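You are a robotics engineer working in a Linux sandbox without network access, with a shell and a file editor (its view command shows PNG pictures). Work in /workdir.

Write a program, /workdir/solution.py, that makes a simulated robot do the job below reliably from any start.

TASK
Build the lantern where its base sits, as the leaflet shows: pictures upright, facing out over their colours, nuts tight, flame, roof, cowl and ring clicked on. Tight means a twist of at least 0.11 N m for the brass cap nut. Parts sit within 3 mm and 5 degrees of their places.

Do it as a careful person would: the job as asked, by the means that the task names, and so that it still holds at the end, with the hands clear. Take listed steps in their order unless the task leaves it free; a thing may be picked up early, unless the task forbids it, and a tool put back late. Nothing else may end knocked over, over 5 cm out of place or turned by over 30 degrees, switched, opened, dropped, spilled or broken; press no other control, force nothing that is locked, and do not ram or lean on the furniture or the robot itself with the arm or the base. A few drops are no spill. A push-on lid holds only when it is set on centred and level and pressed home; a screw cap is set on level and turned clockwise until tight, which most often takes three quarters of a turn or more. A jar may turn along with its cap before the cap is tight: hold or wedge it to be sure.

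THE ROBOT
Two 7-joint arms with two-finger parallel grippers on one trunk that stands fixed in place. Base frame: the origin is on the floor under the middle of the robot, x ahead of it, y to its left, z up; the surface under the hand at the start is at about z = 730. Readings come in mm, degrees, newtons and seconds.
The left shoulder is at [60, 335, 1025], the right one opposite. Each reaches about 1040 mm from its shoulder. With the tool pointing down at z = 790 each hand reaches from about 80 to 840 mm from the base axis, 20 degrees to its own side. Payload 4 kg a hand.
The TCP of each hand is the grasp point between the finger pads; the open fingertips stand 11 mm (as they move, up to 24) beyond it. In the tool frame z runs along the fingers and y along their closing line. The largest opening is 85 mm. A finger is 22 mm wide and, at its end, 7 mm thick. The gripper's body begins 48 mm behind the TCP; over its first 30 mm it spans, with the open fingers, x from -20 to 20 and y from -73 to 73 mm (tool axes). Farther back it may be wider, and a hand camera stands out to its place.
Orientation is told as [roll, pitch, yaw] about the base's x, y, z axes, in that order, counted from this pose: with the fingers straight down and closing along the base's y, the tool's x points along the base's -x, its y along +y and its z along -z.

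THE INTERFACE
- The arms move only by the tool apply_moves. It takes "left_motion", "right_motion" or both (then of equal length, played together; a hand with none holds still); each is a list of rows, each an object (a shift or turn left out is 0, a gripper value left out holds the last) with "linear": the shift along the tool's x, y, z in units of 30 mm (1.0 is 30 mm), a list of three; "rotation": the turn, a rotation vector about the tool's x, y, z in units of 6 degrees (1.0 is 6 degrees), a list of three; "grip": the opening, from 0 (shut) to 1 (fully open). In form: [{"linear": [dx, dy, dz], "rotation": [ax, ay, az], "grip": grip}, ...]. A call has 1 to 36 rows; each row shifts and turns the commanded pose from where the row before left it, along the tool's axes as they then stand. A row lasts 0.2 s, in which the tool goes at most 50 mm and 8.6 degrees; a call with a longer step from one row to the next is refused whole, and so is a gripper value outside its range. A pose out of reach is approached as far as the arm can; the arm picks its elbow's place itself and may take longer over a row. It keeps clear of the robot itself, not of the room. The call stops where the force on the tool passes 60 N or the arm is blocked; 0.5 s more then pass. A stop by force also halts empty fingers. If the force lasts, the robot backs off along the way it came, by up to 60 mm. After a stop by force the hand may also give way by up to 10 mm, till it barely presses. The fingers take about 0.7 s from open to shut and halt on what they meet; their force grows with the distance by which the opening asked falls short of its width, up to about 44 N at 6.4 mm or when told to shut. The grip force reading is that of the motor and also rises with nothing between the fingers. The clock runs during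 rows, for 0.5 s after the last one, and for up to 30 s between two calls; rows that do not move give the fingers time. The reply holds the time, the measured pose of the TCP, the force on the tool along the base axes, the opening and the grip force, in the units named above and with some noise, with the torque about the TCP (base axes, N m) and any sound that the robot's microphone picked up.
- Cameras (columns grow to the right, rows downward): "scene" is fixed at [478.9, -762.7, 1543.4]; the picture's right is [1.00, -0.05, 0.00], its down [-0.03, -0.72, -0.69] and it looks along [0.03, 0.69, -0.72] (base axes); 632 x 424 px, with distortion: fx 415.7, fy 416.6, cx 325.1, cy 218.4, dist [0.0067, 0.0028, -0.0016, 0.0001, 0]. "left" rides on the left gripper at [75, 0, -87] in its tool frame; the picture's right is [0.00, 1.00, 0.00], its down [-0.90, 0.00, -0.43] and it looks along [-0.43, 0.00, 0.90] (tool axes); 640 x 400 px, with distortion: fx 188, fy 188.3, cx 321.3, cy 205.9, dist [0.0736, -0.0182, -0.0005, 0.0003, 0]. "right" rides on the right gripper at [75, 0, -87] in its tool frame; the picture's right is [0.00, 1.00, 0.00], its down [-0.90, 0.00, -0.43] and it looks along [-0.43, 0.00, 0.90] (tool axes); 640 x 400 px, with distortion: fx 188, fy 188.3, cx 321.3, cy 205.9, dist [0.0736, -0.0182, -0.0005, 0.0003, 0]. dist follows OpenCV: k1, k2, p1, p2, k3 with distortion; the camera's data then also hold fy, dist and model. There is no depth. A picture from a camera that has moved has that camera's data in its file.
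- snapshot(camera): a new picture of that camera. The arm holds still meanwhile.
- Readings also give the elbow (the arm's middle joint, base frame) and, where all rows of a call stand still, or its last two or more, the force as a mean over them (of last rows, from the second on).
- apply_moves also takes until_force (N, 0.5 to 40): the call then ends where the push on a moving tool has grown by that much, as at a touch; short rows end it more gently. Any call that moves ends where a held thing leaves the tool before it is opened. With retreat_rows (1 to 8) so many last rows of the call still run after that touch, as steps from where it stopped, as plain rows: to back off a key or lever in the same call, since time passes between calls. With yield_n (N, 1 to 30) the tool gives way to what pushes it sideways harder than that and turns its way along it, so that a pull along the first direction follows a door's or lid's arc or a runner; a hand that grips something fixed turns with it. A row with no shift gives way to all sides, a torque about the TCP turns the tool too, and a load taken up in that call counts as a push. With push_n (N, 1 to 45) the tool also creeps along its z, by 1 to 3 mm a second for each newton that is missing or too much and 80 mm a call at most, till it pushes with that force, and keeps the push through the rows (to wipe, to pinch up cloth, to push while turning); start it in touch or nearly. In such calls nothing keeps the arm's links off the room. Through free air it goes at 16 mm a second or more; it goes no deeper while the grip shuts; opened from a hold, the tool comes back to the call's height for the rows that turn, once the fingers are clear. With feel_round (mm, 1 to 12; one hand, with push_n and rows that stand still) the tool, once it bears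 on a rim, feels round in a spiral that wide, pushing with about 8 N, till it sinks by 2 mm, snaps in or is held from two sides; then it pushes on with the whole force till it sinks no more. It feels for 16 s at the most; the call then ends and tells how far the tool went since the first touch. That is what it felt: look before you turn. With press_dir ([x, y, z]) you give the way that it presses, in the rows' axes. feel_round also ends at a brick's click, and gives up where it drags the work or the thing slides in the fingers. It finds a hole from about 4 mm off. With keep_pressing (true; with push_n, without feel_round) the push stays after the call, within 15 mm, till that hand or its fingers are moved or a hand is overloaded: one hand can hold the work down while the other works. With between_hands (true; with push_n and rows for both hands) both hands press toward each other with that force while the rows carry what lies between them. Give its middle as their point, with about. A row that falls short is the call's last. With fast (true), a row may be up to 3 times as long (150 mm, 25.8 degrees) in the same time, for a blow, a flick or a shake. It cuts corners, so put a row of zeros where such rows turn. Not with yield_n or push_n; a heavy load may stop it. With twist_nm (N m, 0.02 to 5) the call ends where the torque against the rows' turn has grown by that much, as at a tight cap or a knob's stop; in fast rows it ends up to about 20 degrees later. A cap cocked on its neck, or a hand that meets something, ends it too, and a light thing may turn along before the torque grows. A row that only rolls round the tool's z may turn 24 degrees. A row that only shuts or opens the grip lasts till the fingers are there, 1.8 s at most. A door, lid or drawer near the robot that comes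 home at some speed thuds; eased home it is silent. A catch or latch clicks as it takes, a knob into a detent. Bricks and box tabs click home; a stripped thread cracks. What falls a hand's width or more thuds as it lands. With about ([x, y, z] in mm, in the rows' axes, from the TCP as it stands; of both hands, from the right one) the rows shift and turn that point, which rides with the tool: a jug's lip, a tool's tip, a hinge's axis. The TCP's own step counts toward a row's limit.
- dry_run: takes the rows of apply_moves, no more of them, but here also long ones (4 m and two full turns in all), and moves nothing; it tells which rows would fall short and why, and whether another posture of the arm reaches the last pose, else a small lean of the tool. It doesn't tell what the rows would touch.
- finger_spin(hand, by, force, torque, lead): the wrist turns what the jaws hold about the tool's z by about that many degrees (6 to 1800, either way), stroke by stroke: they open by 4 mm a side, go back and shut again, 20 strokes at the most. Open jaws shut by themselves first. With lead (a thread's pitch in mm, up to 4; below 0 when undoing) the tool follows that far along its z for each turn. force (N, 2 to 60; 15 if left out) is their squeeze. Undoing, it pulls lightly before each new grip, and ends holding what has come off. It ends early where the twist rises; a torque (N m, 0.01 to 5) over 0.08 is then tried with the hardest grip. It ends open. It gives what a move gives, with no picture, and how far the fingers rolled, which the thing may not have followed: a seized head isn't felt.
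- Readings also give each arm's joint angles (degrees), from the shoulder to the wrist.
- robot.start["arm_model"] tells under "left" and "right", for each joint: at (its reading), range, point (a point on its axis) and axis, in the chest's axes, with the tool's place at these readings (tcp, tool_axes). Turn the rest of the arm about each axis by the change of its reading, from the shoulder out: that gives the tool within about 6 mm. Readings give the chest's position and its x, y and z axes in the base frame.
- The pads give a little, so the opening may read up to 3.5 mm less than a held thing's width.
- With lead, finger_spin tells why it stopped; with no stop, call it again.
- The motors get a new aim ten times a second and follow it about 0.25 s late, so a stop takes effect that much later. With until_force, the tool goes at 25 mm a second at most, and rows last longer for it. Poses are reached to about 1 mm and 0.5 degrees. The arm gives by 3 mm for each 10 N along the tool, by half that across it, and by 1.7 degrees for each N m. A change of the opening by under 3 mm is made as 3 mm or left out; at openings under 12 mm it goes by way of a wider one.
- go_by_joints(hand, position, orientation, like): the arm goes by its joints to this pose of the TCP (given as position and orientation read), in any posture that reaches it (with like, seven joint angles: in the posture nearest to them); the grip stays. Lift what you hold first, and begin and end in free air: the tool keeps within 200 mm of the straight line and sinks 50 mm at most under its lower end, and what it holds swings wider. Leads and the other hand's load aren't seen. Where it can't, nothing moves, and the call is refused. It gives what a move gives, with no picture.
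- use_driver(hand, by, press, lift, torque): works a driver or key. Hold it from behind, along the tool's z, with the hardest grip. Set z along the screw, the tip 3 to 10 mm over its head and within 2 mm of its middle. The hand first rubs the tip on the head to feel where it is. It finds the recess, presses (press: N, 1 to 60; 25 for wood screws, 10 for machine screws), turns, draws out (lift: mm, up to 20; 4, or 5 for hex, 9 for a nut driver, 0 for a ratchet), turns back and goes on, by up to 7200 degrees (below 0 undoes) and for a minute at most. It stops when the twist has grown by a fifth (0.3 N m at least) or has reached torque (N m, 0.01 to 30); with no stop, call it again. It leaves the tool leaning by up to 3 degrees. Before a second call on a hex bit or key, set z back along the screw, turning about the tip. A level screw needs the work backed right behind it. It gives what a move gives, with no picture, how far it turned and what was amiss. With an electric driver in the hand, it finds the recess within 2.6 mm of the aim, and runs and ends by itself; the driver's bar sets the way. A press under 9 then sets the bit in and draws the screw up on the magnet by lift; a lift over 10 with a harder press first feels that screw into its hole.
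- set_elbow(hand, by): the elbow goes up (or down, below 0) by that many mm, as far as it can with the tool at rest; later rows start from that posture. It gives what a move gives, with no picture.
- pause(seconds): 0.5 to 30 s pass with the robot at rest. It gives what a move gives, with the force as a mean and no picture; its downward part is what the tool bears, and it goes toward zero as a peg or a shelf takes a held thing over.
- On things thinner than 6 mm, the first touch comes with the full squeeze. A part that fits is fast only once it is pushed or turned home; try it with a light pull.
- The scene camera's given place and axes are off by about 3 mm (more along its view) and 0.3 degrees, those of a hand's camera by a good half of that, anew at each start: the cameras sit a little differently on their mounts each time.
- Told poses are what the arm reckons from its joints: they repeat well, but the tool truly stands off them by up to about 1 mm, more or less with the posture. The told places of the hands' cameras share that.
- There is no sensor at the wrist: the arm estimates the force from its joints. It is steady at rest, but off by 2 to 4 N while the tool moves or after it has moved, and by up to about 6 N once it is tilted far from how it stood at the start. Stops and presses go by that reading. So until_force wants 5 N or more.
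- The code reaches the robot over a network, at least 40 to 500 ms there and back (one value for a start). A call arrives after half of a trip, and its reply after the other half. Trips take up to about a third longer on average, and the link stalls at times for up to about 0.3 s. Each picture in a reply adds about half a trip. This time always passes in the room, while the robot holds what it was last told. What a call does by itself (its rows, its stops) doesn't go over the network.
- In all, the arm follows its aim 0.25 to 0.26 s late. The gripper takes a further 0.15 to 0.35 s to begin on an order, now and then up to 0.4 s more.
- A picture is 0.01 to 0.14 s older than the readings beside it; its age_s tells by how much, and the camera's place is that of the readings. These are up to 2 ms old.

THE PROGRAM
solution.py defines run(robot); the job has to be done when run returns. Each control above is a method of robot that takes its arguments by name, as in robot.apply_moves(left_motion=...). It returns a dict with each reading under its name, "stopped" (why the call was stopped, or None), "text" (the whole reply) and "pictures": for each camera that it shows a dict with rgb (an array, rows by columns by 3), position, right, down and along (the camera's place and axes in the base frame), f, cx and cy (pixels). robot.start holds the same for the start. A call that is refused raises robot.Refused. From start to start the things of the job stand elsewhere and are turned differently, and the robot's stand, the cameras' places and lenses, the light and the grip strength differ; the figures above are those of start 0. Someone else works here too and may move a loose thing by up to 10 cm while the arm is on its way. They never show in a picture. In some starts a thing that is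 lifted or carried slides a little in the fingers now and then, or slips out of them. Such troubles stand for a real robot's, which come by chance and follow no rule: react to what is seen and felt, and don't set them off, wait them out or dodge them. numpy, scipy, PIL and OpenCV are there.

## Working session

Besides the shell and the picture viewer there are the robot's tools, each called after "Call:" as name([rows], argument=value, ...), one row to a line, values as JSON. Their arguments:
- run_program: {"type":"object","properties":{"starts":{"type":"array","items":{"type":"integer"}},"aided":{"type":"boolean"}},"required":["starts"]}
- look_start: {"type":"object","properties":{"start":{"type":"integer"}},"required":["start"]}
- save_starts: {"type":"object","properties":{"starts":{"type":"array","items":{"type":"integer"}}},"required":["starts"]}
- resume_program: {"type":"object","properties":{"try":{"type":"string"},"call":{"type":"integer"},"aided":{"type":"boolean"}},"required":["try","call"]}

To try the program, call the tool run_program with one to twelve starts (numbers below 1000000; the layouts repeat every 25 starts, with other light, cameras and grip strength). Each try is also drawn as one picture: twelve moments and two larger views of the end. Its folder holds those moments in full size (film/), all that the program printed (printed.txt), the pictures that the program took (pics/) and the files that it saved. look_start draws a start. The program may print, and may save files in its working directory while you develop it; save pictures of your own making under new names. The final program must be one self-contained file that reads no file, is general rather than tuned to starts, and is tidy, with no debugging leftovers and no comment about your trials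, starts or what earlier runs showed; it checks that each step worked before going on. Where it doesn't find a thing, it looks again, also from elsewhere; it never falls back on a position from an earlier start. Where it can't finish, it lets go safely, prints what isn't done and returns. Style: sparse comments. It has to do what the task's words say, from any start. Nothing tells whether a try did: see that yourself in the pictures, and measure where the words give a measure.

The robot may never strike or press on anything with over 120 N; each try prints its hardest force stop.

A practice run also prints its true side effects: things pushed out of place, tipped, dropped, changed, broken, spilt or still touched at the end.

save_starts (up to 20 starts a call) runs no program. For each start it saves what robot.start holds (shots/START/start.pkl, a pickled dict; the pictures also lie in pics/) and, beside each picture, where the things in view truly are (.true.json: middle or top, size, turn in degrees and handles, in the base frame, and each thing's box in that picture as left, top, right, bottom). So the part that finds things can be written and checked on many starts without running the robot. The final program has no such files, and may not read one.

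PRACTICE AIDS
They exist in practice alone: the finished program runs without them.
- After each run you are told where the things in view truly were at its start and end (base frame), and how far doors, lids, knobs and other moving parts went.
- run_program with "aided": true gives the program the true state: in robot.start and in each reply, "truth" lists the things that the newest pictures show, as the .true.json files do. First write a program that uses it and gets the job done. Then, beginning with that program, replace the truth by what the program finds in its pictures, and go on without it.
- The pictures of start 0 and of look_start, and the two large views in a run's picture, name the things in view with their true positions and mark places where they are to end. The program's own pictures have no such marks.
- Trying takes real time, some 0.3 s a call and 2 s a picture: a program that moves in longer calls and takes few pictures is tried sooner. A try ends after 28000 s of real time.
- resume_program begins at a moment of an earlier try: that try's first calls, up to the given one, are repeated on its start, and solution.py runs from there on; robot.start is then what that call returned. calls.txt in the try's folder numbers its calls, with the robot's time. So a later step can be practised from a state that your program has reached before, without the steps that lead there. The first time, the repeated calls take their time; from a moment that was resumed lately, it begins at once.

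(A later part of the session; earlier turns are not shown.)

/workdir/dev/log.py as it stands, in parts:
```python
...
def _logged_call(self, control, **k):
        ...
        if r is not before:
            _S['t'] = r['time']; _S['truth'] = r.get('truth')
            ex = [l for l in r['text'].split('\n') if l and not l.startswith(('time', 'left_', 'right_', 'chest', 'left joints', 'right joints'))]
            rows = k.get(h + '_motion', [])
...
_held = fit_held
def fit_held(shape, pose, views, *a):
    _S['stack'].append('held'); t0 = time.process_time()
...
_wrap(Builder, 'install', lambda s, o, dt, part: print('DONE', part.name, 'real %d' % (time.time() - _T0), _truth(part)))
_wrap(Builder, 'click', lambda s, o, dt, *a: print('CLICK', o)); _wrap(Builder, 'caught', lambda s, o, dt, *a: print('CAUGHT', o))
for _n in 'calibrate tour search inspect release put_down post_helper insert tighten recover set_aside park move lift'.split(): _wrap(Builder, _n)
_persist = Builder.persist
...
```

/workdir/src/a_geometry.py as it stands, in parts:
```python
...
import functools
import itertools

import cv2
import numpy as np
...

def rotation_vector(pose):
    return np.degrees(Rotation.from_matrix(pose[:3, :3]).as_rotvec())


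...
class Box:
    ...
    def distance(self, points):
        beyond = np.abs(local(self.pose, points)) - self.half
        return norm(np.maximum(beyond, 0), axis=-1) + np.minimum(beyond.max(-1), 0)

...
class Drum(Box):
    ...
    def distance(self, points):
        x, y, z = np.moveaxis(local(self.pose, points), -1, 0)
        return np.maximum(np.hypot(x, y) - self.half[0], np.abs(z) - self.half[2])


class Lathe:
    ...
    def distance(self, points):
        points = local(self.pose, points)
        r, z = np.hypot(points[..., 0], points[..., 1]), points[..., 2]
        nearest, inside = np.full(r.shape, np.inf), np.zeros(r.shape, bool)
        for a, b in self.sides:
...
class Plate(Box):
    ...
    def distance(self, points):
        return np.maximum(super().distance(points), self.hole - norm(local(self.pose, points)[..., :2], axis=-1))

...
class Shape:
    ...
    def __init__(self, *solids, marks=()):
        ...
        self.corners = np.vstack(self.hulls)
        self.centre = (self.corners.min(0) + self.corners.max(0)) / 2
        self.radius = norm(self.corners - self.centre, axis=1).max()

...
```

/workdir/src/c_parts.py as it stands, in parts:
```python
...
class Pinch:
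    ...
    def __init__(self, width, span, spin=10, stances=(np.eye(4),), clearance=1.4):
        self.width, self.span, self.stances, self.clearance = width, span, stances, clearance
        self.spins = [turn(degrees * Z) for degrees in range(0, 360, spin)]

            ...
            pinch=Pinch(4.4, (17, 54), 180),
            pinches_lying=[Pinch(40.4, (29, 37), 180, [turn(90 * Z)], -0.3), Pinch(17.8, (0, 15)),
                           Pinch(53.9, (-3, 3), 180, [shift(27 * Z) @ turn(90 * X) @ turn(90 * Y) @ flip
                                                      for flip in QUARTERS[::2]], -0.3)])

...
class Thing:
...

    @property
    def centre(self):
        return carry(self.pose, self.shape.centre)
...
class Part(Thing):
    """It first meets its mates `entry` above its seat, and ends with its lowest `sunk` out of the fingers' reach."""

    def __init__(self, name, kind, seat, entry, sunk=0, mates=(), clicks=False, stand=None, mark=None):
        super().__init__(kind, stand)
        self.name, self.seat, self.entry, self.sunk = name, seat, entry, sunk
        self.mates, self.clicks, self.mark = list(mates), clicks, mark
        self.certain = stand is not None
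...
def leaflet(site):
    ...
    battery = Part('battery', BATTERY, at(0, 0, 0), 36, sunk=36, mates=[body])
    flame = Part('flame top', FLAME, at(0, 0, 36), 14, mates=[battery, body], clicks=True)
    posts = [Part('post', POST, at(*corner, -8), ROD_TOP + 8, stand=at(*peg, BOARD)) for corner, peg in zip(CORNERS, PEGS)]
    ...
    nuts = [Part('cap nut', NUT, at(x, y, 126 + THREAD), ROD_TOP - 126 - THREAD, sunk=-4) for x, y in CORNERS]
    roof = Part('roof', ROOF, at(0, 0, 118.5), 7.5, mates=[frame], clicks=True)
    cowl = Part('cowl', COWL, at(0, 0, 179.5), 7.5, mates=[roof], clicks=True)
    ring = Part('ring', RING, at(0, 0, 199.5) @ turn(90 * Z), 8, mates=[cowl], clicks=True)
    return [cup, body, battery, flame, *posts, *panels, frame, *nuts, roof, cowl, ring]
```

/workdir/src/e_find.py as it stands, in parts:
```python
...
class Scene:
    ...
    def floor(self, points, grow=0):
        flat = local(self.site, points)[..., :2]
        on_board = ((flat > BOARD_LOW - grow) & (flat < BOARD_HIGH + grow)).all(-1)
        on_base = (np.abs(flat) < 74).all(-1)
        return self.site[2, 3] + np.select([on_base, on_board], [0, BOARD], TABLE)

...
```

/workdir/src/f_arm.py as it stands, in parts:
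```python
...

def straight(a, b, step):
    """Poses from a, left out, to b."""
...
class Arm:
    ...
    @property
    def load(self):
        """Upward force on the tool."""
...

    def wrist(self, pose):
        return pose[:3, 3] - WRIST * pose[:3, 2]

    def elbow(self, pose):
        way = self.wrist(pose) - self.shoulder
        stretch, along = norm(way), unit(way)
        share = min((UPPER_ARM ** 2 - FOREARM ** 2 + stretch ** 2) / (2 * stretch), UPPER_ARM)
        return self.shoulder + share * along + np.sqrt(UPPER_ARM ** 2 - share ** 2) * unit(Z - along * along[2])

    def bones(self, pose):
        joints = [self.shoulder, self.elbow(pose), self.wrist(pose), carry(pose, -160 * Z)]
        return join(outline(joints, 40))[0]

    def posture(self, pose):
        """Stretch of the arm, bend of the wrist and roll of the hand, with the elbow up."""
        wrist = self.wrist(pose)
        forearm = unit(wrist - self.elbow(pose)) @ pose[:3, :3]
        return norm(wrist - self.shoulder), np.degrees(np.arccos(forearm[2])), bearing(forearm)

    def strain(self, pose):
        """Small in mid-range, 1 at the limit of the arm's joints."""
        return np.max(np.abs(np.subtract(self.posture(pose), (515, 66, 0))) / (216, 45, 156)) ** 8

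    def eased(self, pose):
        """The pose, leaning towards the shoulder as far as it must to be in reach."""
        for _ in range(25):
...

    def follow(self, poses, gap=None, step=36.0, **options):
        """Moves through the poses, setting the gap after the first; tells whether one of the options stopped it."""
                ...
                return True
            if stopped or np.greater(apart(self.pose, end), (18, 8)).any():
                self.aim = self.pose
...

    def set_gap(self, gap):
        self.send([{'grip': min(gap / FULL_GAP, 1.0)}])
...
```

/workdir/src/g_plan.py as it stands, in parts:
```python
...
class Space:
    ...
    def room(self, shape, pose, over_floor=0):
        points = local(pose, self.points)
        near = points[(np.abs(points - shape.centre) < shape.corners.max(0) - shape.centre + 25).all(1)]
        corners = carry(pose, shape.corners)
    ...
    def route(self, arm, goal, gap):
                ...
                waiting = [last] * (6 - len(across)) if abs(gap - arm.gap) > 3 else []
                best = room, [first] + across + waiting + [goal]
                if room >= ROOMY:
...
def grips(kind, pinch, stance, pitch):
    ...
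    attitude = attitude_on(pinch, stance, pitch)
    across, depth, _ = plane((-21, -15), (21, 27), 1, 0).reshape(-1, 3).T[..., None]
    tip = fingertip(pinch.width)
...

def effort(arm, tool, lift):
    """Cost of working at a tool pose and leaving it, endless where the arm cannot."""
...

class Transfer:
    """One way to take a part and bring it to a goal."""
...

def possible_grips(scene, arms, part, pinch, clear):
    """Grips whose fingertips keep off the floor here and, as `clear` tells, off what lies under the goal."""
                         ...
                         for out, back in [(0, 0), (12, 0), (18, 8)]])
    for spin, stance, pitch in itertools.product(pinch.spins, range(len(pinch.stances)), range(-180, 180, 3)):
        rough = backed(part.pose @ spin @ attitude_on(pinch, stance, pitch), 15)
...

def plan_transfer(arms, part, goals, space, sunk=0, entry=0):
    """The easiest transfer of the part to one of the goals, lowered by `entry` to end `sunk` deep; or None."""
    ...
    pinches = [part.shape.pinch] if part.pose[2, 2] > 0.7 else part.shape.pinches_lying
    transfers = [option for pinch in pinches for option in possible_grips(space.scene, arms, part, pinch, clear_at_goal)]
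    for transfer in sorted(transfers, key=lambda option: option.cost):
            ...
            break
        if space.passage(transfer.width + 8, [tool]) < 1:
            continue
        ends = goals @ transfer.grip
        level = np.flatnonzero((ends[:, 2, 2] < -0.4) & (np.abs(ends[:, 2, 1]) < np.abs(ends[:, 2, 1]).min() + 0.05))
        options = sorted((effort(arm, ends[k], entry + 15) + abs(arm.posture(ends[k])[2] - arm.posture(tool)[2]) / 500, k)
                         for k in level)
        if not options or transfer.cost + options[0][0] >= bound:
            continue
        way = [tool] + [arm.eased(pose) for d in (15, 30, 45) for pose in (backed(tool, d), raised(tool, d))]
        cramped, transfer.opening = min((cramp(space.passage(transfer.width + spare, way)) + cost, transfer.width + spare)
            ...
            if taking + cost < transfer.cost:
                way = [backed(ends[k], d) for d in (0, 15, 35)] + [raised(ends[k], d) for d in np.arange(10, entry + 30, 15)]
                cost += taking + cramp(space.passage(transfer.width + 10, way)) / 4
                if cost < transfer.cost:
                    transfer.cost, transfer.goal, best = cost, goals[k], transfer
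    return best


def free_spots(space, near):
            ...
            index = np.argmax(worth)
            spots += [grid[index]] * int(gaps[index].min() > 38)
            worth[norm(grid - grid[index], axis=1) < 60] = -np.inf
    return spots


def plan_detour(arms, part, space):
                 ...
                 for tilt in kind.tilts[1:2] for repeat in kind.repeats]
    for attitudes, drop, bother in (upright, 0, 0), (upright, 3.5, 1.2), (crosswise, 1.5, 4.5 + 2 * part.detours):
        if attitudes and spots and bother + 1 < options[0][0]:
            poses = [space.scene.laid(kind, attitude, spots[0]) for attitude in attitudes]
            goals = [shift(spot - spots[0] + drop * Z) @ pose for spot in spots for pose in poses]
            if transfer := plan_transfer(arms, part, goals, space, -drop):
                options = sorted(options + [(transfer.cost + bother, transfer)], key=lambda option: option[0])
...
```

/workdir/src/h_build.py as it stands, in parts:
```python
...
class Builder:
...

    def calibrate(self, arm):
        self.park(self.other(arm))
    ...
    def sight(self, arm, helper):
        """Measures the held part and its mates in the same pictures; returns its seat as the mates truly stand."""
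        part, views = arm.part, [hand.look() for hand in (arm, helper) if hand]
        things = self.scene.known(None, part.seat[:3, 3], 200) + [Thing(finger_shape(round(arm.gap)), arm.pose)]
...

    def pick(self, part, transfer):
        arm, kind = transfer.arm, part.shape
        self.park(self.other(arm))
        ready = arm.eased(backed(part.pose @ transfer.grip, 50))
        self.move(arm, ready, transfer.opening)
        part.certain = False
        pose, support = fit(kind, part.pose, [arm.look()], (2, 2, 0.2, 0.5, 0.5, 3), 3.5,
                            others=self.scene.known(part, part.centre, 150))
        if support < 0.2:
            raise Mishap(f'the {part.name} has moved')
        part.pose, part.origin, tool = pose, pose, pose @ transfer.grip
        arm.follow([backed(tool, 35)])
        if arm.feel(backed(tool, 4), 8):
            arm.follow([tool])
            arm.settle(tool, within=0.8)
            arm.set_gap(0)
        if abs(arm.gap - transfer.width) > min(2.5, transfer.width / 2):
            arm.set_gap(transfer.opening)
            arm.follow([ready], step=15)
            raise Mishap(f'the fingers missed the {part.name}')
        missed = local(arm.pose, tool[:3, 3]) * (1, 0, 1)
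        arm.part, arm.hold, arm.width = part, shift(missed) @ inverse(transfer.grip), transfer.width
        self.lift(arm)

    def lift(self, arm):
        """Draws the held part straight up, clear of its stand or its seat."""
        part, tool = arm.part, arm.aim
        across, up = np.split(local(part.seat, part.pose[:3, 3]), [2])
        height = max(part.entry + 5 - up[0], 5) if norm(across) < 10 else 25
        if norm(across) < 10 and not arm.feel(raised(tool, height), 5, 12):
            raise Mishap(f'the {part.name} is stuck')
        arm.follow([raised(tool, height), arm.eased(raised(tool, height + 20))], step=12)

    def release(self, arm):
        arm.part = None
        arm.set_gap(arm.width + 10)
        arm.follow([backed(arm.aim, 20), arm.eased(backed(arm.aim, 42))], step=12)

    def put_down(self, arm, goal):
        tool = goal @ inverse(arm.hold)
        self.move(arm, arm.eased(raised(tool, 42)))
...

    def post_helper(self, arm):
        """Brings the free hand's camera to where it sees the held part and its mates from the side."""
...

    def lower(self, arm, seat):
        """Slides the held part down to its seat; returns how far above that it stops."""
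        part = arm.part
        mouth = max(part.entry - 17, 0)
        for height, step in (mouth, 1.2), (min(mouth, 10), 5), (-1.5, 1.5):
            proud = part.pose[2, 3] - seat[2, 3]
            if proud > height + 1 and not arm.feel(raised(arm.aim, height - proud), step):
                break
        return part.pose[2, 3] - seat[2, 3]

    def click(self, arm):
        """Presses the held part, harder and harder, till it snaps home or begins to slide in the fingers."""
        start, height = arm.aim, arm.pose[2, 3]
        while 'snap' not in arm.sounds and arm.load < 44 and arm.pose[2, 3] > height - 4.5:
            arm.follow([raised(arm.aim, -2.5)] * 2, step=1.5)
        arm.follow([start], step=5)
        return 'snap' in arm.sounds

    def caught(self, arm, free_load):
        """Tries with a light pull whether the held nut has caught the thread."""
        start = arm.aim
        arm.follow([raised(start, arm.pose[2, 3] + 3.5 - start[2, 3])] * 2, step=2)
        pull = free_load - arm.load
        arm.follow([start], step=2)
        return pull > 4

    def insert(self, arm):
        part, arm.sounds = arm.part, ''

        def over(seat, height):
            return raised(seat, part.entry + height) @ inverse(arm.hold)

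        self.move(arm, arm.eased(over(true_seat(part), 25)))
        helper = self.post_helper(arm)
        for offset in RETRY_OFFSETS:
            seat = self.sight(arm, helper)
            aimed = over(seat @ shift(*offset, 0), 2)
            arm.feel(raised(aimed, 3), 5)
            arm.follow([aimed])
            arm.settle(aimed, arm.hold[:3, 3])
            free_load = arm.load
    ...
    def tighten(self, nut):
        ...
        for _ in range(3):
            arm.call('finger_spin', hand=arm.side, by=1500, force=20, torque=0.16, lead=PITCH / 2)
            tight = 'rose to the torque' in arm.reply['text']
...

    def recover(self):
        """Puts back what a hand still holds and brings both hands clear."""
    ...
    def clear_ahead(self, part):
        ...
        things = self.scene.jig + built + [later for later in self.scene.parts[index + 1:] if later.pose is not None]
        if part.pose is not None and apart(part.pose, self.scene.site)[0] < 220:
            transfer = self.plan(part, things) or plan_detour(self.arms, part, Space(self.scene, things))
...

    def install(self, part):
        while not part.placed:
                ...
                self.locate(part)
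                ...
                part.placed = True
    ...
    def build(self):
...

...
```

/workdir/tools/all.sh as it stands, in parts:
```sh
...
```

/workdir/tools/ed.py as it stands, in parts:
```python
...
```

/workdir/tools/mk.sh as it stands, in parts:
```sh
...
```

```bash
cd /workdir && kill -- -5820; cat /tmp/bash_jobs.1000/5dad3dbf42ce/stdout; cat > /tmp/e.py <<'EOF'
import sys; sys.path.insert(0,'/workdir/tools')
from ed import *
between('src/f_arm.py', "    def wrist(self", "    def eased(", '''    def wrist(self, pose):
        return pose[..., :3, 3] - WRIST * pose[..., :3, 2]

    def elbow(self, pose):
        way = self.wrist(pose) - self.shoulder
        stretch = norm(way, axis=-1, keepdims=True)
        along, share = way / stretch, np.minimum((UPPER_ARM ** 2 - FOREARM ** 2 + stretch ** 2) / (2 * stretch), UPPER_ARM)
        return self.shoulder + share * along + np.sqrt(UPPER_ARM ** 2 - share ** 2) * unit(Z - along * along[..., 2:])

    def bones(self, pose):
        joints = [self.shoulder, self.elbow(pose), self.wrist(pose), carry(pose, -160 * Z)]
        return join(outline(joints, 40))[0]

    def posture(self, pose):
        """Stretch of the arm, bend of the wrist and roll of the hand, with the elbow up."""
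        wrist = self.wrist(pose)
        forearm = np.einsum('...i,...ij->j...', unit(wrist - self.elbow(pose)), pose[..., :3, :3])
        return norm(wrist - self.shoulder, axis=-1), np.degrees(np.arccos(forearm[2])), bearing(forearm)

    def strain(self, pose):
        """Small in mid-range, 1 at the limit of the arm's joints."""
        stretch, bend, roll = self.posture(pose)
        return np.abs([(stretch - 515) / 216, (bend - 66) / 45, roll / 156]).max(0) ** 8

''')
between('src/g_plan.py', "def effort(", "class Transfer", '''def effort(arm, tools, lift):
    """Cost of working at tool poses and leaving them, endless where the arm cannot."""
    strain = arm.strain(np.array([tools, backed(tools, 25), raised(tools, lift)])).max(0)
    lean, crossing = np.arccos(np.clip(-tools[..., 2, 2], -1, 1)), np.maximum(-arm.sign * arm.wrist(tools)[..., 1], 0)
    return np.where(strain < 1, strain + 0.9 * lean ** 2 + 3 * tools[..., 2, 1] ** 2 + crossing / 150, np.inf)


''')
between('src/g_plan.py', "    for spin, stance, pitch in", "def plan_transfer", '''    for stance, pitch in itertools.product(range(len(pinch.stances)), range(-180, 180, step)):
        roughs = backed(part.pose @ pinch.spins @ attitude_on(pinch, stance, pitch), 15)
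        handy = (np.abs(roughs[:, 2, 1]) < 0.55) & (roughs[:, 2, 2] < -0.4)
        able = np.transpose([handy & (arm.strain(roughs) < 2) for arm in arms])
        for k in np.flatnonzero(able.any(1)):
            poses, worth = grips(part.shape, pinch, stance, pitch)
            on_part = np.swapaxes(pinch.spins[k] @ poses @ tips, 1, 2)[..., :3]
            corners, approach = carry(part.pose, on_part), roughs[k, :3, 2] @ part.pose[:3, :3]
            room = np.minimum(corners[..., 2] - scene.floor(corners, 2), clear(on_part, approach))
            for index, side in itertools.product(np.flatnonzero(room.min(1) > pinch.clearance)[:1], np.flatnonzero(able[k])):
                grip, lever = pinch.spins[k] @ poses[index], norm(pinch.stances[stance][:2, 3])
                cost = 12 / worth[index] + lever / 25 + effort(arms[side], part.pose @ grip, 25)
                yield Transfer(arms[side], grip, pinch.width, cost)


''')
sub('src/g_plan.py', "pinch, clear):", "pinch, step, clear):", "(21, 27), 1, 0)", "(21, 27), 1.4, 0)",
"sunk=0, entry=0):", "sunk=0, entry=0, step=9):",
"[option for pinch in pinches for option in possible_grips(space.scene, arms, part, pinch, clear_at_goal)]", "[way for pinch in pinches for way in possible_grips(space.scene, arms, part, pinch, step, clear_at_goal)]",
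"""        if space.passage(transfer.width + 8, [tool]) < 1:
            continue
""", "",
"""        options = sorted((effort(arm, ends[k], entry + 15) + abs(arm.posture(ends[k])[2] - arm.posture(tool)[2]) / 500, k)
                         for k in level)
        if not options or transfer.cost + options[0][0] >= bound:
""", """        rolls = np.abs(arm.posture(ends[level])[2] - arm.posture(tool)[2])
        options = sorted(zip(effort(arm, ends[level], entry + 15) + rolls / 500, level))
        if not options or transfer.cost + options[0][0] >= bound or space.passage(transfer.width + 8, [tool]) < 1:
""",
"cost, goals[k], transfer\n    return best", """cost, goals[k], transfer
    if step > 3 and not (best and best.cost < 5):
        return plan_transfer(arms, part, goals, space, sunk, entry, 3)
    return best""",
"""        points = local(pose, self.points)
        near""", """        points = local(pose, self.points[self.tree.query_ball_point(carry(pose, shape.centre), shape.radius + 25)])
        near""" if 0 else """        points = local(pose, self.points)
        near""")
sub('src/c_parts.py', "self.spins = [turn(degrees * Z) for degrees in range(0, 360, spin)]", "self.spins = np.array([turn(degrees * Z) for degrees in range(0, 360, spin)])")
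EOF
python /tmp/e.py; OMP_NUM_THREADS=1 timeout 500 python -m cProfile -s cumtime tools/pl.py 4 | grep -E "^4 |g_plan|f_arm|a_geo|e_find" | head -18 | cut -c1-150
```

```text
4 37 
    38/32    0.118    0.003   36.501    1.141 g_plan.py:155(plan_transfer)
     2292    0.073    0.000   28.468    0.012 g_plan.py:26(passage)
     8498    2.848    0.000   28.360    0.003 g_plan.py:19(room)
     7464    0.123    0.000   20.000    0.003 a_geometry.py:242(distance)
   134354    2.871    0.000   18.551    0.000 a_geometry.py:115(distance)
        6    0.019    0.003    9.326    1.554 g_plan.py:209(plan_detour)
     8249    0.797    0.000    6.850    0.001 g_plan.py:135(possible_grips)
      807    0.003    0.000    6.447    0.008 g_plan.py:179(<genexpr>)
   176448    3.658    0.000    3.690    0.000 a_geometry.py:41(local)
    18148    1.310    0.000    3.571    0.000 e_find.py:120(floor)
    27625    0.232    0.000    1.796    0.000 f_arm.py:83(posture)
    19947    0.180    0.000    1.549    0.000 f_arm.py:89(strain)
    11227    0.169    0.000    1.430    0.000 g_plan.py:120(effort)
        6    0.407    0.068    1.037    0.173 g_plan.py:193(free_spots)
    27625    0.478    0.000    0.952    0.000 f_arm.py:73(elbow)
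    14928    0.392    0.000    0.853    0.000 a_geometry.py:135(distance)
      508    0.402    0.001    0.635    0.001 g_plan.py:92(grips)
```

```bash
cd /workdir && time timeout 570 tools/all.sh pl
```

```text
real	9m30.011s
user	17m18.292s
sys	0m9.732s
```

```bash
cd /workdir && pkill -f pl.py; cat > /tmp/e.py <<'EOF'
import sys; sys.path.insert(0,'/workdir/tools')
from ed import *
sub('src/a_geometry.py', """        beyond = np.abs(local(self.pose, points)) - self.half
        return norm(np.maximum(beyond, 0), axis=-1) + np.minimum(beyond.max(-1), 0)""",
"""        beyond = np.abs(coordinates(self.pose, points)) - self.half[:, None]
        return norm(np.maximum(beyond, 0), axis=0) + np.minimum(beyond.max(0), 0)""",
"x, y, z = np.moveaxis(local(self.pose, points), -1, 0)\n        return np.maximum(np.hypot", "x, y, z = coordinates(self.pose, points)\n        return np.maximum(np.hypot",
"def rotation_vector(", '''def coordinates(pose, points):
    """Local x, y and z of many points, as three rows."""
    return pose[:3, :3].T @ points.T - (pose[:3, 3] @ pose[:3, :3])[:, None]


def rotation_vector(''',
"""        points = local(self.pose, points)
        r, z = np.hypot(points[..., 0], points[..., 1]), points[..., 2]
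""", """        x, y, z = coordinates(self.pose, points)
        r = np.hypot(x, y)
""",
"""        points = local(self.pose, points)
        return np.hypot(np.hypot(points[..., 0], points[..., 1]) - self.radius, points[..., 2]) - self.wire""",
"""        x, y, z = coordinates(self.pose, points)
        return np.hypot(np.hypot(x, y) - self.radius, z) - self.wire""",
"norm(local(self.pose, points)[..., :2], axis=-1))", "np.hypot(*coordinates(self.pose, points)[:2]))")
sub('src/g_plan.py', """        points = local(pose, self.points)
        near = points[(np.abs(points - shape.centre) < shape.corners.max(0) - shape.centre + 25).all(1)]
""", """        points = coordinates(pose, self.points)
        near = points[:, (np.abs(points - shape.centre[:, None]) < shape.half[:, None] + 25).all(0)].T
""")
sub('src/a_geometry.py', "        self.centre = (self.corners.min(0) + self.corners.max(0)) / 2\n", "        self.half = np.ptp(self.corners, axis=0) / 2\n        self.centre = self.corners.min(0) + self.half\n")
sub('src/e_find.py', """        flat = local(self.site, points)[..., :2]
        on_board = ((flat > BOARD_LOW - grow) & (flat < BOARD_HIGH + grow)).all(-1)
        on_base = (np.abs(flat) < 74).all(-1)
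        return self.site[2, 3] + np.select([on_base, on_board], [0, BOARD], TABLE)""",
"""        x, y, _ = np.moveaxis(local(self.site, points), -1, 0)
        low, high = BOARD_LOW - grow, BOARD_HIGH + grow
        on_board = (x > low[0]) & (x < high[0]) & (y > low[1]) & (y < high[1])
        return self.site[2, 3] + np.where(np.maximum(abs(x), abs(y)) < 74, 0, np.where(on_board, BOARD, TABLE))""")
import pickle,numpy as np
# the stored survey of layout 5 in run 014 replaces the old one
EOF
python /tmp/e.py; cp runs/014_start5/found.pkl tools/found5.pkl; sed -i 's/ | sort -s -n -k1,1//' tools/all.sh; (nohup tools/all.sh pl > /tmp/pl.txt 2>&1 &); sleep 400; sort -n /tmp/pl.txt
```

```text
0 11 
1 27  | nut[102 -34] S2.7 S2.7 --: --
2 13 
3 37  | nut[112 -36] -- -- --: --
4 12 
5 14  | ring chain L1.2(17) L1.0(17) L1.0(17) L1.0(17)
6 19  | ring[-109   22] -- -- --: --
7 10 
8 9 
9 12 
10 14 
11 14  | ring[-174 -331] L1.7(17) U6.2(40) U6.2(40): U6.1(40)
12 11  | ring[-116   86] L1.4(17) L1.4(17) L1.7(17): U6.1(40)
13 12 
14 12 
15 11 
16 15  | ring[126  86] -- -- U5.6(40): U5.5(40)
17 11 
18 13 
19 13  | ring[103 -61] L3.1(17) L3.1(17) --: --
20 13 
21 11 
22 20  | nut[120  -9] S2.9 S2.9 S3.2: --
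23 13 
24 41  | nut[102 -20] -- -- --: --
```

```bash
cd /workdir && sed -i 's/possible_grips(sc,b.arms,p,pinch,/possible_grips(sc,b.arms,p,pinch,3,/' tools/why.py; for a in "3 -1 0" "24 -1 0" "6 19 0" "5 19 19 1"; do N=5 python tools/why.py $a; done
```

```text
cap nut [772.11 -61.17 748.15] [-0.  0.  1.]
980
   l w20 cost inf lean 21 cam@ -80 post [748.  81. -58.] room 6.5/6.5 solid 2 at [140. -33. -20.]
   r w20 cost inf lean  6 cam@ -30 post [746.  90. -53.] room 6.5/-1.6 solid 1 at [ 58. -55. 102.]
   l w20 cost inf lean 24 cam@ -80 post [739.  79. -60.] room 6.0/5.2 solid 15 at [ 57.  54. 136.]
   r w20 cost inf lean  6 cam@ -40 post [751.  91. -63.] room 6.0/0.8 solid 2 at [140. -28. -20.]
   r w20 cost 3.0 lean 12 cam@ -30 post [728.  77. -56.] room 2.1/-2.1 solid 14 at [ 57. -54. 136.]
cap nut [762.11 -44.93 748.62] [-0.   -0.01  1.  ]
897
   r w20 cost inf lean  3 cam@   0 post [748.  91. -22.] room 8.3/0.5 solid 14 at [ 57. -54. 136.]
   r w20 cost inf lean  3 cam@ -10 post [749.  91. -33.] room 7.4/1.4 solid 8 at [ 83. -30.  -8.]
   r w20 cost 2.8 lean  9 cam@ -20 post [727.  77. -46.] room 3.2/0.8 solid 13 at [ 57. -56.  87.]
   r w20 cost inf lean  3 cam@ 170 post [748.  91. 147.] room 5.3/0.6 solid 17 at [ 52. -55. 136.]
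   r w20 cost inf lean  3 cam@  10 post [747.  91. -12.] room 5.0/-0.2 solid 16 at [ 55. -52. 127.]
ring [550.7   -2.91 745.5 ] [-0.49 -0.85 -0.18]
461
   l w17 cost 3.0 lean 20 cam@-118 post [550.  41. -56.] room 0.5/0.5 solid 2 at [-83.  25.  -8.]
   l w17 cost 3.1 lean 20 cam@  62 post [549.  41. 124.] room 0.5/0.5 solid 8 at [-83.  25.  -8.]
   l w17 cost 3.5 lean 25 cam@-117 post [558.  46. -48.] room 0.5/0.5 solid 2 at [-83.  25.  -8.]
   l w17 cost 3.8 lean 25 cam@  63 post [558.  46. 132.] room 0.5/0.5 solid 8 at [-83.  25.  -8.]
   l w17 cost 4.3 lean 28 cam@-117 post [562.  49. -45.] room 0.5/0.5 solid 2 at [-83.  25.  -8.]
ring [611.   277.   747.19] [ 0.42  0.89 -0.17]
24
   l w17 cost 4.5 lean 40 cam@  65 post [647.  82.  42.] room 10.9/6.9 solid 11 at [ -9. 265.  -2.]
   l w17 cost 4.8 lean 40 cam@-115 post [ 647.   82. -138.] room 10.9/6.9 solid 5 at [ -9. 265.  -2.]
   l w40 cost 2.9 lean 40 cam@  65 post [656.  84.  42.] room 3.1/3.1 solid 3 at [-86. 270.  -2.]
   l w40 cost 3.0 lean 43 cam@  65 post [664.  87.  42.] room 3.2/3.2 solid 3 at [-86. 270.  -2.]
   l w40 cost 3.3 lean 43 cam@-115 post [ 664.   87. -138.] room 3.2/3.2 solid 9 at [-86. 270.  -2.]
```

```bash
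cd /workdir && cat > /tmp/e.py <<'EOF'
import sys; sys.path.insert(0,'/workdir/tools')
from ed import *
sub('src/c_parts.py', """Pinch(53.9, (-3, 3), 180, [shift(27 * Z) @ turn(90 * X) @ turn(90 * Y) @ flip
                                                      for flip in QUARTERS[::2]], -0.3)])""", """Pinch(54.6, (-3, 3), 180, [shift(26 * Z) @ turn(100 * X) @ turn(90 * Y) @ flip
                                                      for flip in QUARTERS[::2]], -1)])""", "[turn(90 * Z)], -0.3)", "[turn(90 * Z)], -0.5)")
sub('src/f_arm.py', "def straight(", '''def withdrawn(tool, distance):
    """The tool pose moved up as steeply as the plane of its pads allows."""
    return shift(distance * unit(Z - tool[2, 1] * tool[:3, 1])) @ tool


def straight(''')
sub('src/g_plan.py', "np.array([tools, backed(tools, 25), raised(tools, lift)])", "np.array([tools, raised(tools, lift)])",
"[tool] + [arm.eased(pose) for d in (15, 30, 45) for pose in (backed(tool, d), raised(tool, d))]", "[arm.eased(withdrawn(tool, distance)) for distance in (0, 12, 28, 45)]",
"[backed(ends[k], d) for d in (0, 15, 35)] + [raised(ends[k], d) for d in np.arange(10, entry + 30, 15)]", "[raised(ends[k], height) for height in np.arange(0, entry + 30, 14)]",
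"            spots += [grid[index]] * int(gaps[index].min() > 38)\n", "            if gaps[index].min() > 38:\n                spots.append((worth[index], grid[index]))\n",
"-np.inf\n    return spots", "-np.inf\n    return [spot for _, spot in sorted(spots, key=lambda spot: -spot[0])]",
"""    for attitudes, drop, bother in (upright, 0, 0), (upright, 3.5, 1.2), (crosswise, 1.5, 4.5 + 2 * part.detours):
        if attitudes and spots and bother + 1 < options[0][0]:
            poses = [space.scene.laid(kind, attitude, spots[0]) for attitude in attitudes]
            goals = [shift(spot - spots[0] + drop * Z) @ pose for spot in spots for pose in poses]
""", """    elsewhere = [spot for spot in spots if norm(spot - part.centre) > 45][:1 if part.detours else None]
    for attitudes, places, drop, bother in (upright, spots, 0, 0), (upright, spots, 3.5, 1.2), (crosswise, elsewhere, 1.5, 4.5 + 2 * part.detours):
        if attitudes and places and bother + 1 < options[0][0]:
            poses = [space.scene.laid(kind, attitude, places[0]) for attitude in attitudes]
            goals = [shift(place - places[0] + drop * Z) @ pose for place in places for pose in poses]
""")
sub('tools/why.py', "[t.arm.eased(q) for d in (15,30,50) for q in (backed(T,d),raised(T,d))]", "[t.arm.eased(withdrawn(T,d)) for d in (12,28,45)]")
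sub('tools/pl.py', "p.pose=t.goal; t,x", "p.pose=t.goal; p.detours+=1; t,x")
EOF
python /tmp/e.py; timeout 500 tools/all.sh pl 3 24 6 5 19 11 16 1
```

```text
3 22  | nut[112 -36] S5.8 S5.8 S7.1: --
24 28  | nut[102 -20] S4.2 S4.2 --: --
6 10 
5 11 
19 12  | ring[103 -61] L3.0(17) L3.0(17) L5.7(17): --
11 13  | ring[-174 -331] U6.2(40) U6.1(40) U6.1(40): U6.1(40)
16 12  | ring[126  86] -- -- U5.6(40): U5.5(40)
1 25  | nut[102 -34] S2.7 S2.7 --: --
```

```bash
cd /workdir && cat > /tmp/t.py <<'EOF'
import sys; sys.path.insert(0,'/workdir/tools')
from dev import *
def ev(sc,views):
    screens=[Thing(PANEL,r) for r in RACKS]; face=carry(turn(90*X),plane((-42,24),(42,112),4,-1.8).reshape(-1,3)); out=''
    for rack,mark in zip(RACKS,('orange','blue','magenta','green')):
        for flip in QUARTERS[::2]:
            points,tints=carry(sc.site@rack@flip,face),[np.zeros((200,3))]
            for view in views:
                eye,flat=local(sc.site,view.eye),local(sc.site,points)
                if unit(local(rack@flip,eye)-PANEL.centre)[1]>0.2:
                    shown=view.shows(points)&~np.any([s.hides(eye,flat,-0.1) for s in screens],0)
                    tints.append(sample(view.tint,view.project(points))[shown]-view.arm.grey-PAPER_TINT)
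            T=np.vstack(tints); out+=' %.3f(%d)'%(likeness(mark,T).mean(),len(T))
        out+=' |'
    return out
L=[]
for s in 2,4,6,22:
    arms,V,hv,sc=mkscene(s); print(s,ev(sc,hv))
for s in 3,5,7,13,16,20:
    vs=[rview(14,s,n) for n in range(3,21)]; print(s,ev(Scene(vs[-1].d['site']),vs))
    if s==5: L=[v.rgb[::-1,::-1].astype(np.uint8)[:300,120:520] for v in vs[4:8]]
show(tile(L,4))
EOF
python /tmp/t.py
```

```text
2  0.073(706) 0.000(2610) | 0.216(706) 0.000(2629) | 0.258(706) 0.000(616) | 0.000(200) 0.000(287) |
4  0.065(706) 0.000(2700) | 0.173(706) 0.000(2641) | 0.260(706) 0.000(570) | 0.000(200) 0.000(333) |
6  0.063(706) 0.000(2637) | 0.137(706) 0.000(2617) | 0.241(706) 0.000(603) | 0.000(200) 0.000(307) |
22  0.058(706) 0.000(2605) | 0.151(706) 0.000(2638) | 0.231(706) 0.000(613) | 0.000(200) 0.000(258) |
3  0.081(1069) 0.000(2092) | 0.105(875) 0.000(2174) | 0.350(1351) 0.000(1165) | 0.190(1212) 0.000(703) |
5  0.088(992) 0.000(2214) | 0.101(739) 0.000(2168) | 0.349(1362) 0.000(1156) | 0.196(1206) 0.000(717) |
7  0.078(1077) 0.000(2093) | 0.050(861) 0.000(2170) | 0.346(1306) 0.000(1204) | 0.171(1202) 0.000(686) |
13  0.075(1059) 0.000(2096) | 0.102(868) 0.000(2107) | 0.350(1322) 0.000(1125) | 0.189(1212) 0.000(699) |
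16  0.071(1050) 0.000(2093) | 0.113(852) 0.000(2208) | 0.355(1331) 0.000(746) | 0.173(1212) 0.000(735) |
20  0.084(1042) 0.000(2122) | 0.114(856) 0.000(2177) | 0.354(1339) 0.000(1161) | 0.204(1212) 0.000(703) |
```

View /tmp/m.png

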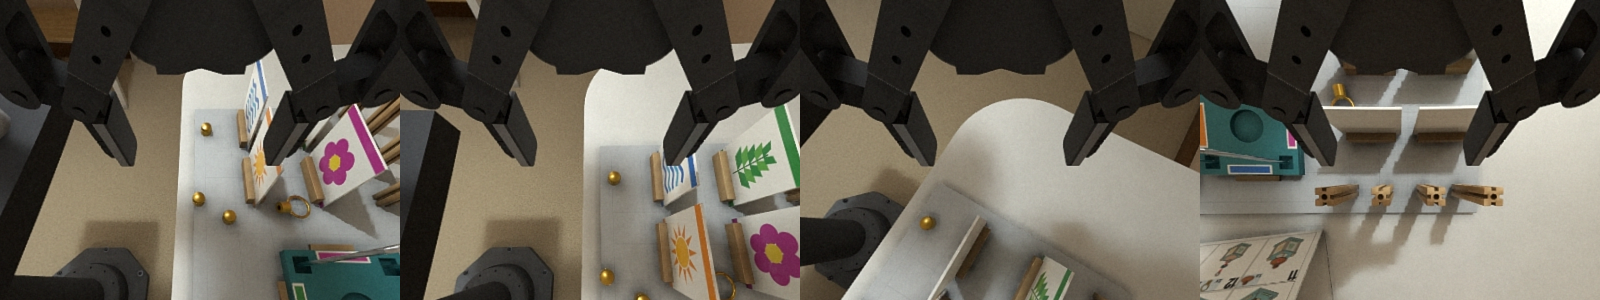

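```bash
cd /workdir && cat tools/sights.py && cat > /tmp/e.py <<'EOF'
import sys; sys.path.insert(0,'/workdir/tools')
from ed import *
sub('src/a_geometry.py', "import itertools\n", "import itertools\nimport re\n")
sub('src/c_parts.py', '''    """It first meets its mates `entry` above its seat, and ends with its lowest `sunk` out of the fingers' reach."""
''', '''    """It first meets its mates `entry` above its seat, and ends with its lowest `sunk` out of the fingers' reach.

    A part that clicks has a `knob`: its width, and the height of the shoulder under it that the fingertips press on.
    """
''', "mates=(), clicks=False,", "mates=(), knob=None,", "self.mates, self.clicks, self.mark = list(mates), clicks, mark", "self.mates, self.knob, self.mark = list(mates), knob, mark",
"body], clicks=True", "body], knob=(11.4, 23)", "[frame], clicks=True", "[frame], knob=(24, 61)", "[roof], clicks=True", "[roof], knob=(6.4, 20)", "[cowl], clicks=True", "[cowl], knob=(4.4, 15)")
between('src/f_arm.py', "    def load(self)", "    @property\n    def hand", '''    def force(self):
        return np.array(self.reply[self.side + '_contact_force'])

''')
sub('src/f_arm.py', "def follow(self, poses, gap=None, step=36.0, **options):", "def follow(self, poses, gap=None, step=36.0, slack=18, **options):", "(18, 8)).any()", "(slack, 8)).any()",
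"    def set_gap(", '''    def bear_down(self):
        """Presses harder and harder, giving way sideways, till something snaps."""
        start, idle = self.pose, self.force
        while 'snap' not in self.sounds and self.force[2] < 50 and self.pose[2, 3] > start[2, 3] - 8:
            self.follow([shift(*0.2 * (self.force - idle)[:2], -3) @ self.aim] * 2, step=1.5, slack=70)
        self.follow([self.pose], step=8)

    def come_to_rest(self):
        for _ in range(5):
            before = self.pose
            self.send([{}])
            if apart(before, self.pose)[0] < 0.4:
                break

    def set_gap(''')
sub('src/g_plan.py', "waiting + [goal]", "waiting + [goal, goal]")
between('src/d_view.py', "def fit_held(", "def calibrate(", '''def colouring(kind, pose, views, others):
    """How far the pixels that the part would cover at this pose have its colour."""
    points = carry(pose, kind.coloured.points[::1 + len(kind.coloured.points) // 150])
    tints = [sample(view.tint, view.project(points))[unscreened(view, points, others)] - view.arm.grey for view in views]
    return np.sum(np.minimum(likeness(kind.colour, np.vstack(tints)), 1)) / (sum(map(len, tints)) + 1)


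def fit_held(kind, pose, views, pads, others):
    """Pose of a held part: where it was taken, unless the views show that it has slid between the pads."""
    def rated(guess, spread):
        fitted, support = fit(kind, guess, views, spread, 4, pads, others)
        return fitted, support + 0.3 * colouring(kind, fitted, views, others), support

    best, score, support = rated(pose, (1, 0.3, 0.3, 0.2, 0.4, 0.3))
    bar = score + 0.1
    for _ in range(3):
        tilts = [(0, y, 0) for y in (0, -4, 4, -8, 8)] + [(x, y, 0) for x in (-3, 3) for y in (-4, 0, 4) if support < 0.4]
        guesses = [shift(-drop * Z) @ pads @ turn(tilt) @ inverse(pads) @ best for drop in (-5, 0, 4, 9, 14) for tilt in tilts]
        pose, score, support = max((rated(guess, (2, 0.3, 3, 0.4, 3, 0.4)) for guess in guesses), key=lambda result: result[1])
        if score < bar:
            break
        best, bar = pose, score + 0.02
    return best


''')
sub('src/h_build.py', "        part, views = arm.part, [hand.look()", "        arm.come_to_rest()\n        part, views = arm.part, [hand.look()")
between('src/h_build.py', "    def pick(self", "    def post_helper(", '''    def pick(self, part, transfer):
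        arm, kind = transfer.arm, part.shape
        self.park(self.other(arm))
        ready = arm.eased(withdrawn(part.pose @ transfer.grip, 45))
        self.move(arm, ready, transfer.opening)
        view, others, part.certain = arm.look(), self.scene.known(part, part.centre, 150), False
        if len(visible_edges(view, kind, part.pose, others)[0]) > 30:
            pose, support = fit(kind, part.pose, [view], (2, 2, 0.2, 0.5, 0.5, 3), 3.5, others=others)
            if support < 0.2:
                raise Mishap(f'the {part.name} has moved')
            part.pose = pose
        part.origin, tool = part.pose, part.pose @ transfer.grip
        arm.follow([withdrawn(tool, 28)], step=10)
        if not self.take_hold(arm, tool, transfer.width):
            arm.set_gap(transfer.opening)
            arm.follow([ready], step=15)
            raise Mishap(f'the fingers missed the {part.name}')
        missed = local(arm.pose, tool[:3, 3]) * (1, 0, 1)
        arm.part, arm.hold = part, shift(missed) @ inverse(transfer.grip)
        self.lift(arm)

    def take_hold(self, arm, tool, width):
        """Feels down to the tool pose and shuts the fingers; tells whether they hold something of this width."""
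        arm.width = width
        if arm.feel(withdrawn(tool, 3), 8):
            arm.follow([tool])
            arm.settle(tool, within=0.7)
            arm.set_gap(0)
        return abs(arm.gap - width) < min(2.5, width / 2)

    def lift(self, arm):
        """Draws the held part straight up, clear of its stand or its seat."""
        part, tool = arm.part, arm.aim
        across, up = np.split(local(part.seat, part.pose[:3, 3]), [2])
        height = max(part.entry + 5 - up[0], 5) if norm(across) < 10 else 25
        if norm(across) < 10 and not arm.feel(raised(tool, height), 5, 12):
            raise Mishap(f'the {part.name} is stuck')
        arm.follow([withdrawn(tool, height), arm.eased(withdrawn(tool, height + 20))], step=12)

    def release(self, arm):
        arm.part = None
        arm.set_gap(arm.width + 10)
        arm.follow([arm.eased(withdrawn(arm.aim, height)) for height in (20, 45)], step=12)

    def put_down(self, arm, goal):
        tool = goal @ inverse(arm.hold)
        self.move(arm, arm.eased(raised(tool, 42)))
        if arm.feel(raised(tool, 4), 5):
            arm.feel(raised(tool, -0.5), 1)
        arm.follow([arm.pose])
        self.release(arm)

''')
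between('src/h_build.py', "    def lower(self", "    def recover(", '''    def lower(self, arm, seat):
        """Slides the held part down to its seat; returns how far above that it stops."""
        mouth = max(arm.part.entry - 17, -2)
        for height, step in (mouth, 1.2), (min(mouth, 10), 5), (-2, 1.5):
            descent = (arm.aim @ arm.hold)[2, 3] - seat[2, 3] - height
            if descent > 0.5 and not arm.feel(raised(arm.aim, -descent), step):
                break
        return arm.part.pose[2, 3] - seat[2, 3]

    def insert(self, arm):
        part = arm.part

        def over(seat, height):
            return raised(seat, part.entry + height) @ inverse(arm.hold)

        self.move(arm, arm.eased(over(true_seat(part), 25)))
        helper = self.post_helper(arm)
        for offset in RETRY_OFFSETS:
            seat = self.sight(arm, helper)
            aimed = over(seat @ shift(*offset, 0), 2.5)
            arm.feel(aimed, 5)
            arm.settle(aimed, arm.hold[:3, 3])
            proud = self.lower(arm, seat)
            if proud > 3 and part.shape is not PANEL:
                arm.feel_round()
                proud = self.lower(arm, seat)
            if 3 < proud < 25:
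                proud = self.lower(arm, self.sight(arm, helper))
            if proud < (25 if part.shape is PANEL else 3.5):
                self.release(arm)
                return self.confirm(part, [hand.look() for hand in (arm, helper) if hand])
            arm.feel(raised(arm.pose, max(part.entry + 7 - proud, 7)), 5, 12)
        raise Mishap(f'the {part.name} does not go home')

    def confirm(self, part, views):
        """Checks in pictures that a part that was let go sits in its seat."""
        others = self.scene.known(part, part.centre, 200) + [arm.hand for arm in self.arms[:0]]
        part.pose, support = fit(part.shape, part.seat, views, (1.5, 1.5, 2, 1.5, 1.5, 3), 4, others=others)
        part.pose, part.placed = part.seat, True

    def grip_seated(self, part, width, height):
        """Grips a seated part with the fingertips at this height on it, as upright as an arm can; returns that arm."""
        options = []
        for arm, lean in itertools.product(self.arms, range(-20, 21)):
            tools = part.pose @ part.shape.repeats @ backed(tool_pose((height + abs(lean) / 5) * Z, 0, lean), fingertip(width))
            costs = abs(lean) + effort(arm, tools, 3) + np.abs(arm.posture(tools)[2]) / 200
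            options.append((costs.min(), arm, tools[costs.argmin()]))
        _, arm, tool = min(options, key=lambda option: option[0])
        self.park(self.other(arm))
        self.move(arm, arm.eased(raised(tool, 45)), width + 12)
        arm.follow([arm.eased(raised(tool, 25))], step=10)
        if not self.take_hold(arm, tool, width):
            self.release(arm)
            part.placed = False
            raise Mishap(f'the {part.name} is not in its seat')
        return arm

    def press(self, part):
        if not any('snap' in arm.sounds for arm in self.arms):
            arm = self.grip_seated(part, part.knob[0], part.knob[1] + 1.5)
            arm.bear_down()
            self.release(arm)
            if 'snap' not in arm.sounds:
                part.placed = False
                raise Mishap(f'the {part.name} did not click')
        for arm in self.arms:
            arm.sounds = ''

    def tighten(self, nut):
        arm = self.grip_seated(nut, NUT.pinch.width, 3)
        for _ in range(7):
            stopped = arm.call('finger_spin', hand=arm.side, by=1500, force=20, torque=0.16, lead=PITCH / 2)
            slipped_at = re.findall(r'at about ([\\d.]+) N m', arm.reply['text'])
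            tight = 'rose to the torque' in arm.reply['text'] or any(float(twist) >= 0.13 for twist in slipped_at)
            if tight or arm.gap < arm.width:
                break
        self.release(arm)
        nut.pose = raised(nut.seat, -THREAD)
        if not tight:
            raise Mishap('a cap nut does not get tight')

''')
sub('src/h_build.py', "            stopped = arm.call('finger_spin'", "            arm.call('finger_spin'", "if not part.clicks and any", "if not part.knob and any",
"""        for part in self.scene.parts:
            if part.shape in (NUT, ROOF, COWL, RING):
                self.persist(self.clear_ahead, part)
        for part in self.scene.parts:
            self.persist(self.install, part)
""", """        parts = self.scene.parts
        for previous, part in zip(parts[-1:] + parts, parts):
            if part.shape in (CUP, POST, PANEL) and previous.shape is not part.shape:
                for late in parts:
                    if late.shape in (NUT, COWL, RING):
                        self.persist(self.clear_ahead, late)
            self.persist(self.install, part)
""")
between('src/h_build.py', "        if part.pose is not None and apart(part.pose, self.scene.site)", "    def install(", '''        def ease(among):
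            transfer = self.plan(part, among) or plan_detour(self.arms, part, Space(self.scene, among))
            return -transfer.cost if transfer else -99

        if part.pose is not None and apart(part.pose, self.scene.site)[0] < 220 and (later := ease(things)) < -6.5:
            if ease(self.scene.known(part)) > later + 1:
                self.locate(part)
                if plan_detour(self.arms, part, Space(self.scene, self.scene.known(part))):
                    self.set_aside(part)

''')
sub('dev/log.py', "_wrap(Builder, 'click', lambda s, o, dt, *a: print('CLICK', o)); _wrap(Builder, 'caught', lambda s, o, dt, *a: print('CAUGHT', o))\n", "_wrap(Arm, 'bear_down')\n", " move lift'", " move lift confirm press grip_seated'",
"            _S['t'] = r['time']; _S['truth'] = r.get('truth')\n", """            old, _S['t'], _S['truth'] = _S['truth'] or [], r['time'], r.get('truth')
            held = [a.part.name for a in _S['b'].arms if a.part]
            for a, b in zip(old, _S['truth'] or []):
                if a['name'] == b['name'] and not any(n in a['name'] for n in held) and norm(np.subtract(a['centre'], b['centre'])) > 4: print('MOVED', a['name'], a['centre'], b['centre'], b.get('tilt'), '/'.join(_S['stack']))
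""")
sub('tools/fake.py', "; Builder.caught=lambda *a:True", "", "            if name=='pick':\n", "            if name=='take_hold': r.width=a[2]\n            if name=='pick':\n", "'inspect','move'", "'inspect','move','take_hold'", "text='heard: snap'", "text='heard: snap' if sys._getframe(4).f_code.co_name=='bear_down' or sys._getframe(5).f_code.co_name=='bear_down' else ''")
sub('tools/smoke.py', "B.caught=once(B.caught,lambda *a:True,9)\n", "", "pick,init=B.pick,B.__init__\ndef p2(s,part,t): r.width=t.width; return pick(s,part,t)", "pick,init=B.take_hold,B.__init__\ndef p2(s,a,t,w): r.width=w; return pick(s,a,t,w)", "B.pick,B.__init__=p2", "B.take_hold,B.__init__=p2")
EOF
python /tmp/e.py && tools/mk.sh && (OMP_NUM_THREADS=1 python tools/fake.py 3 > /tmp/f3.txt 2>&1 &) ; OMP_NUM_THREADS=1 python tools/smoke.py 19; grep -v -E " (post|panel) +at" /tmp/f3.txt | cut -c1-170
```

```text
"""all first sights of a run, as cases for the in-hand fit"""
import sys; sys.path.insert(0,'/workdir/tools')
from dev import *
def cases(run,s):
    for kind,vs,p0,out,tag in rfits(run,s):
        if 'sight' not in tag: continue
        d=pickle.load(open(f'/workdir/runs/{run:03d}_start{s}/v/{vs[0][0]}.pkl','rb'))
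        pose,gap,idx,hold=[a for a in d['arms'] if a[2] is not None][0]
        if apart(pose@hold,p0)[0]>2: continue
        views=[rview(run,s,n,p) for n,p in vs]; sc=rscene(views[0]); part=sc.parts[idx]
        tt=[t for v in views for t in v.truth or [] if part.name in t['name'] and norm(t['centre']-part.centre)<30]
        if not tt: continue
        others=sc.known(part,part.seat[:3,3],200)+[Thing(finger_shape(round(gap)),pose)]
        yield dict(kind=kind,views=views,part=part,tool=shift(views[0].offset)@pose,hold=hold,gap=gap,others=others,truth=tt[0],old=out,time=d['time'],err=np.array([660,-25+Y0.get(s%25,0),759])-sc.site[:3,3])
1878 solution.py
20
sim 1343 calls 446 pics 165
  110s cap nut      at [772. -61. 748.] tilt   0 | right cost 5.6 open 28 lean 12->12 post [726.  76.  55.] -> [563.  43.  78.] grip [ 0.  1. 28.] DETOUR [515.  35. 739.]
  154s candle cup   at [ 605. -241.  750.] tilt   0 | right cost 1.5 open 66 lean  0-> 0 post [558.  47. -49.] -> [682.  70. -47.] grip [ 1. -1. 31.]
  203s candle body  at [ 502. -467.  750.] tilt   0 | right cost 1.1 open 56 lean  0-> 0 post [470.  36. -94.] -> [683.  72. -97.] grip [-0. -1. 43.]
  259s battery      at [ 542. -430.  742.] tilt  90 | right cost 2.7 open 44 lean 36->54 post [566.  66. 141.] -> [501.  61.  30.] grip [ 0. 15. 44.] DETOUR [ 587. -265. 
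  297s battery      at [ 587. -265.  763.] tilt   0 | right cost 2.2 open 44 lean  0-> 0 post [540.  48.   3.] -> [685.  74.   3.] grip [-1.  0. 61.]
  358s flame top    at [ 515. -286.  757.] tilt  90 | right cost 2.5 open 56 lean 45->45 post [637.  92. -24.] -> [ 573.   68. -140.] grip [ 0.  8. 25.] DETOUR [ 587. -34
  394s flame top    at [ 587. -349.  762.] tilt   0 | right cost 0.9 open 56 lean  0-> 0 post [533.  43. -78.] -> [686.  74. -77.] grip [-0.  0. 25.]
  775s top frame    at [ 715. -310.  755.] tilt   0 | right cost 3.9 open 45 lean  9-> 9 post [612.  46.   3.] -> [634.  62. -26.] grip [ -0. -54.  16.]
  839s cap nut      at [515.  35. 748.] tilt   0 | right cost 2.2 open 38 lean  9-> 9 post [543.  36.  15.] -> [687.  74.  10.] grip [-0. -0. 27.]
  913s cap nut      at [ 554. -214.  748.] tilt   0 | right cost 2.7 open 38 lean 18->18 post [482.  35. 104.] -> [685.  64.  14.] grip [ 0.  0. 28.]
  997s cap nut      at [473. -15. 749.] tilt   0 | right cost 1.6 open 38 lean  0-> 0 post [527.  42.  49.] -> [636.  73.  45.] grip [-0. -1. 26.]
 1068s cap nut      at [ 449. -331.  739.] tilt   0 | right cost 2.5 open 38 lean 18->18 post [489.  53.  -1.] -> [ 654.   71. -100.] grip [-0.  0. 28.]
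 1149s roof         at [ 740. -176.  773.] tilt   0 | right cost 0.9 open 56 lean  9-> 9 post [657.  57.  -4.] -> [666.  71.  -8.] grip [-2. -0. 63.]
 1197s cowl         at [468. 101. 753.] tilt   1 | right cost 3.7 open 68 lean 17->18 post [549.  38.  81.] -> [654.  68.  53.] grip [ 0. -0. 25.]
 1254s ring         at [ 501. -176.  745.] tilt 101 | left  cost 7.0 open 58 lean 41->60 post [595.  50. 117.] -> [586.  76.  36.] grip [ 0. 20. 36.] DETOUR [611. 227. 73
 1301s ring         at [611. 227. 765.] tilt   0 | left  cost 1.5 open 22 lean 18->18 post [659.  82.   9.] -> [708.  87. 114.] grip [ 3. -0. 43.]
start 3 sim 1343 calls 458 pics 169 cpu 40
```

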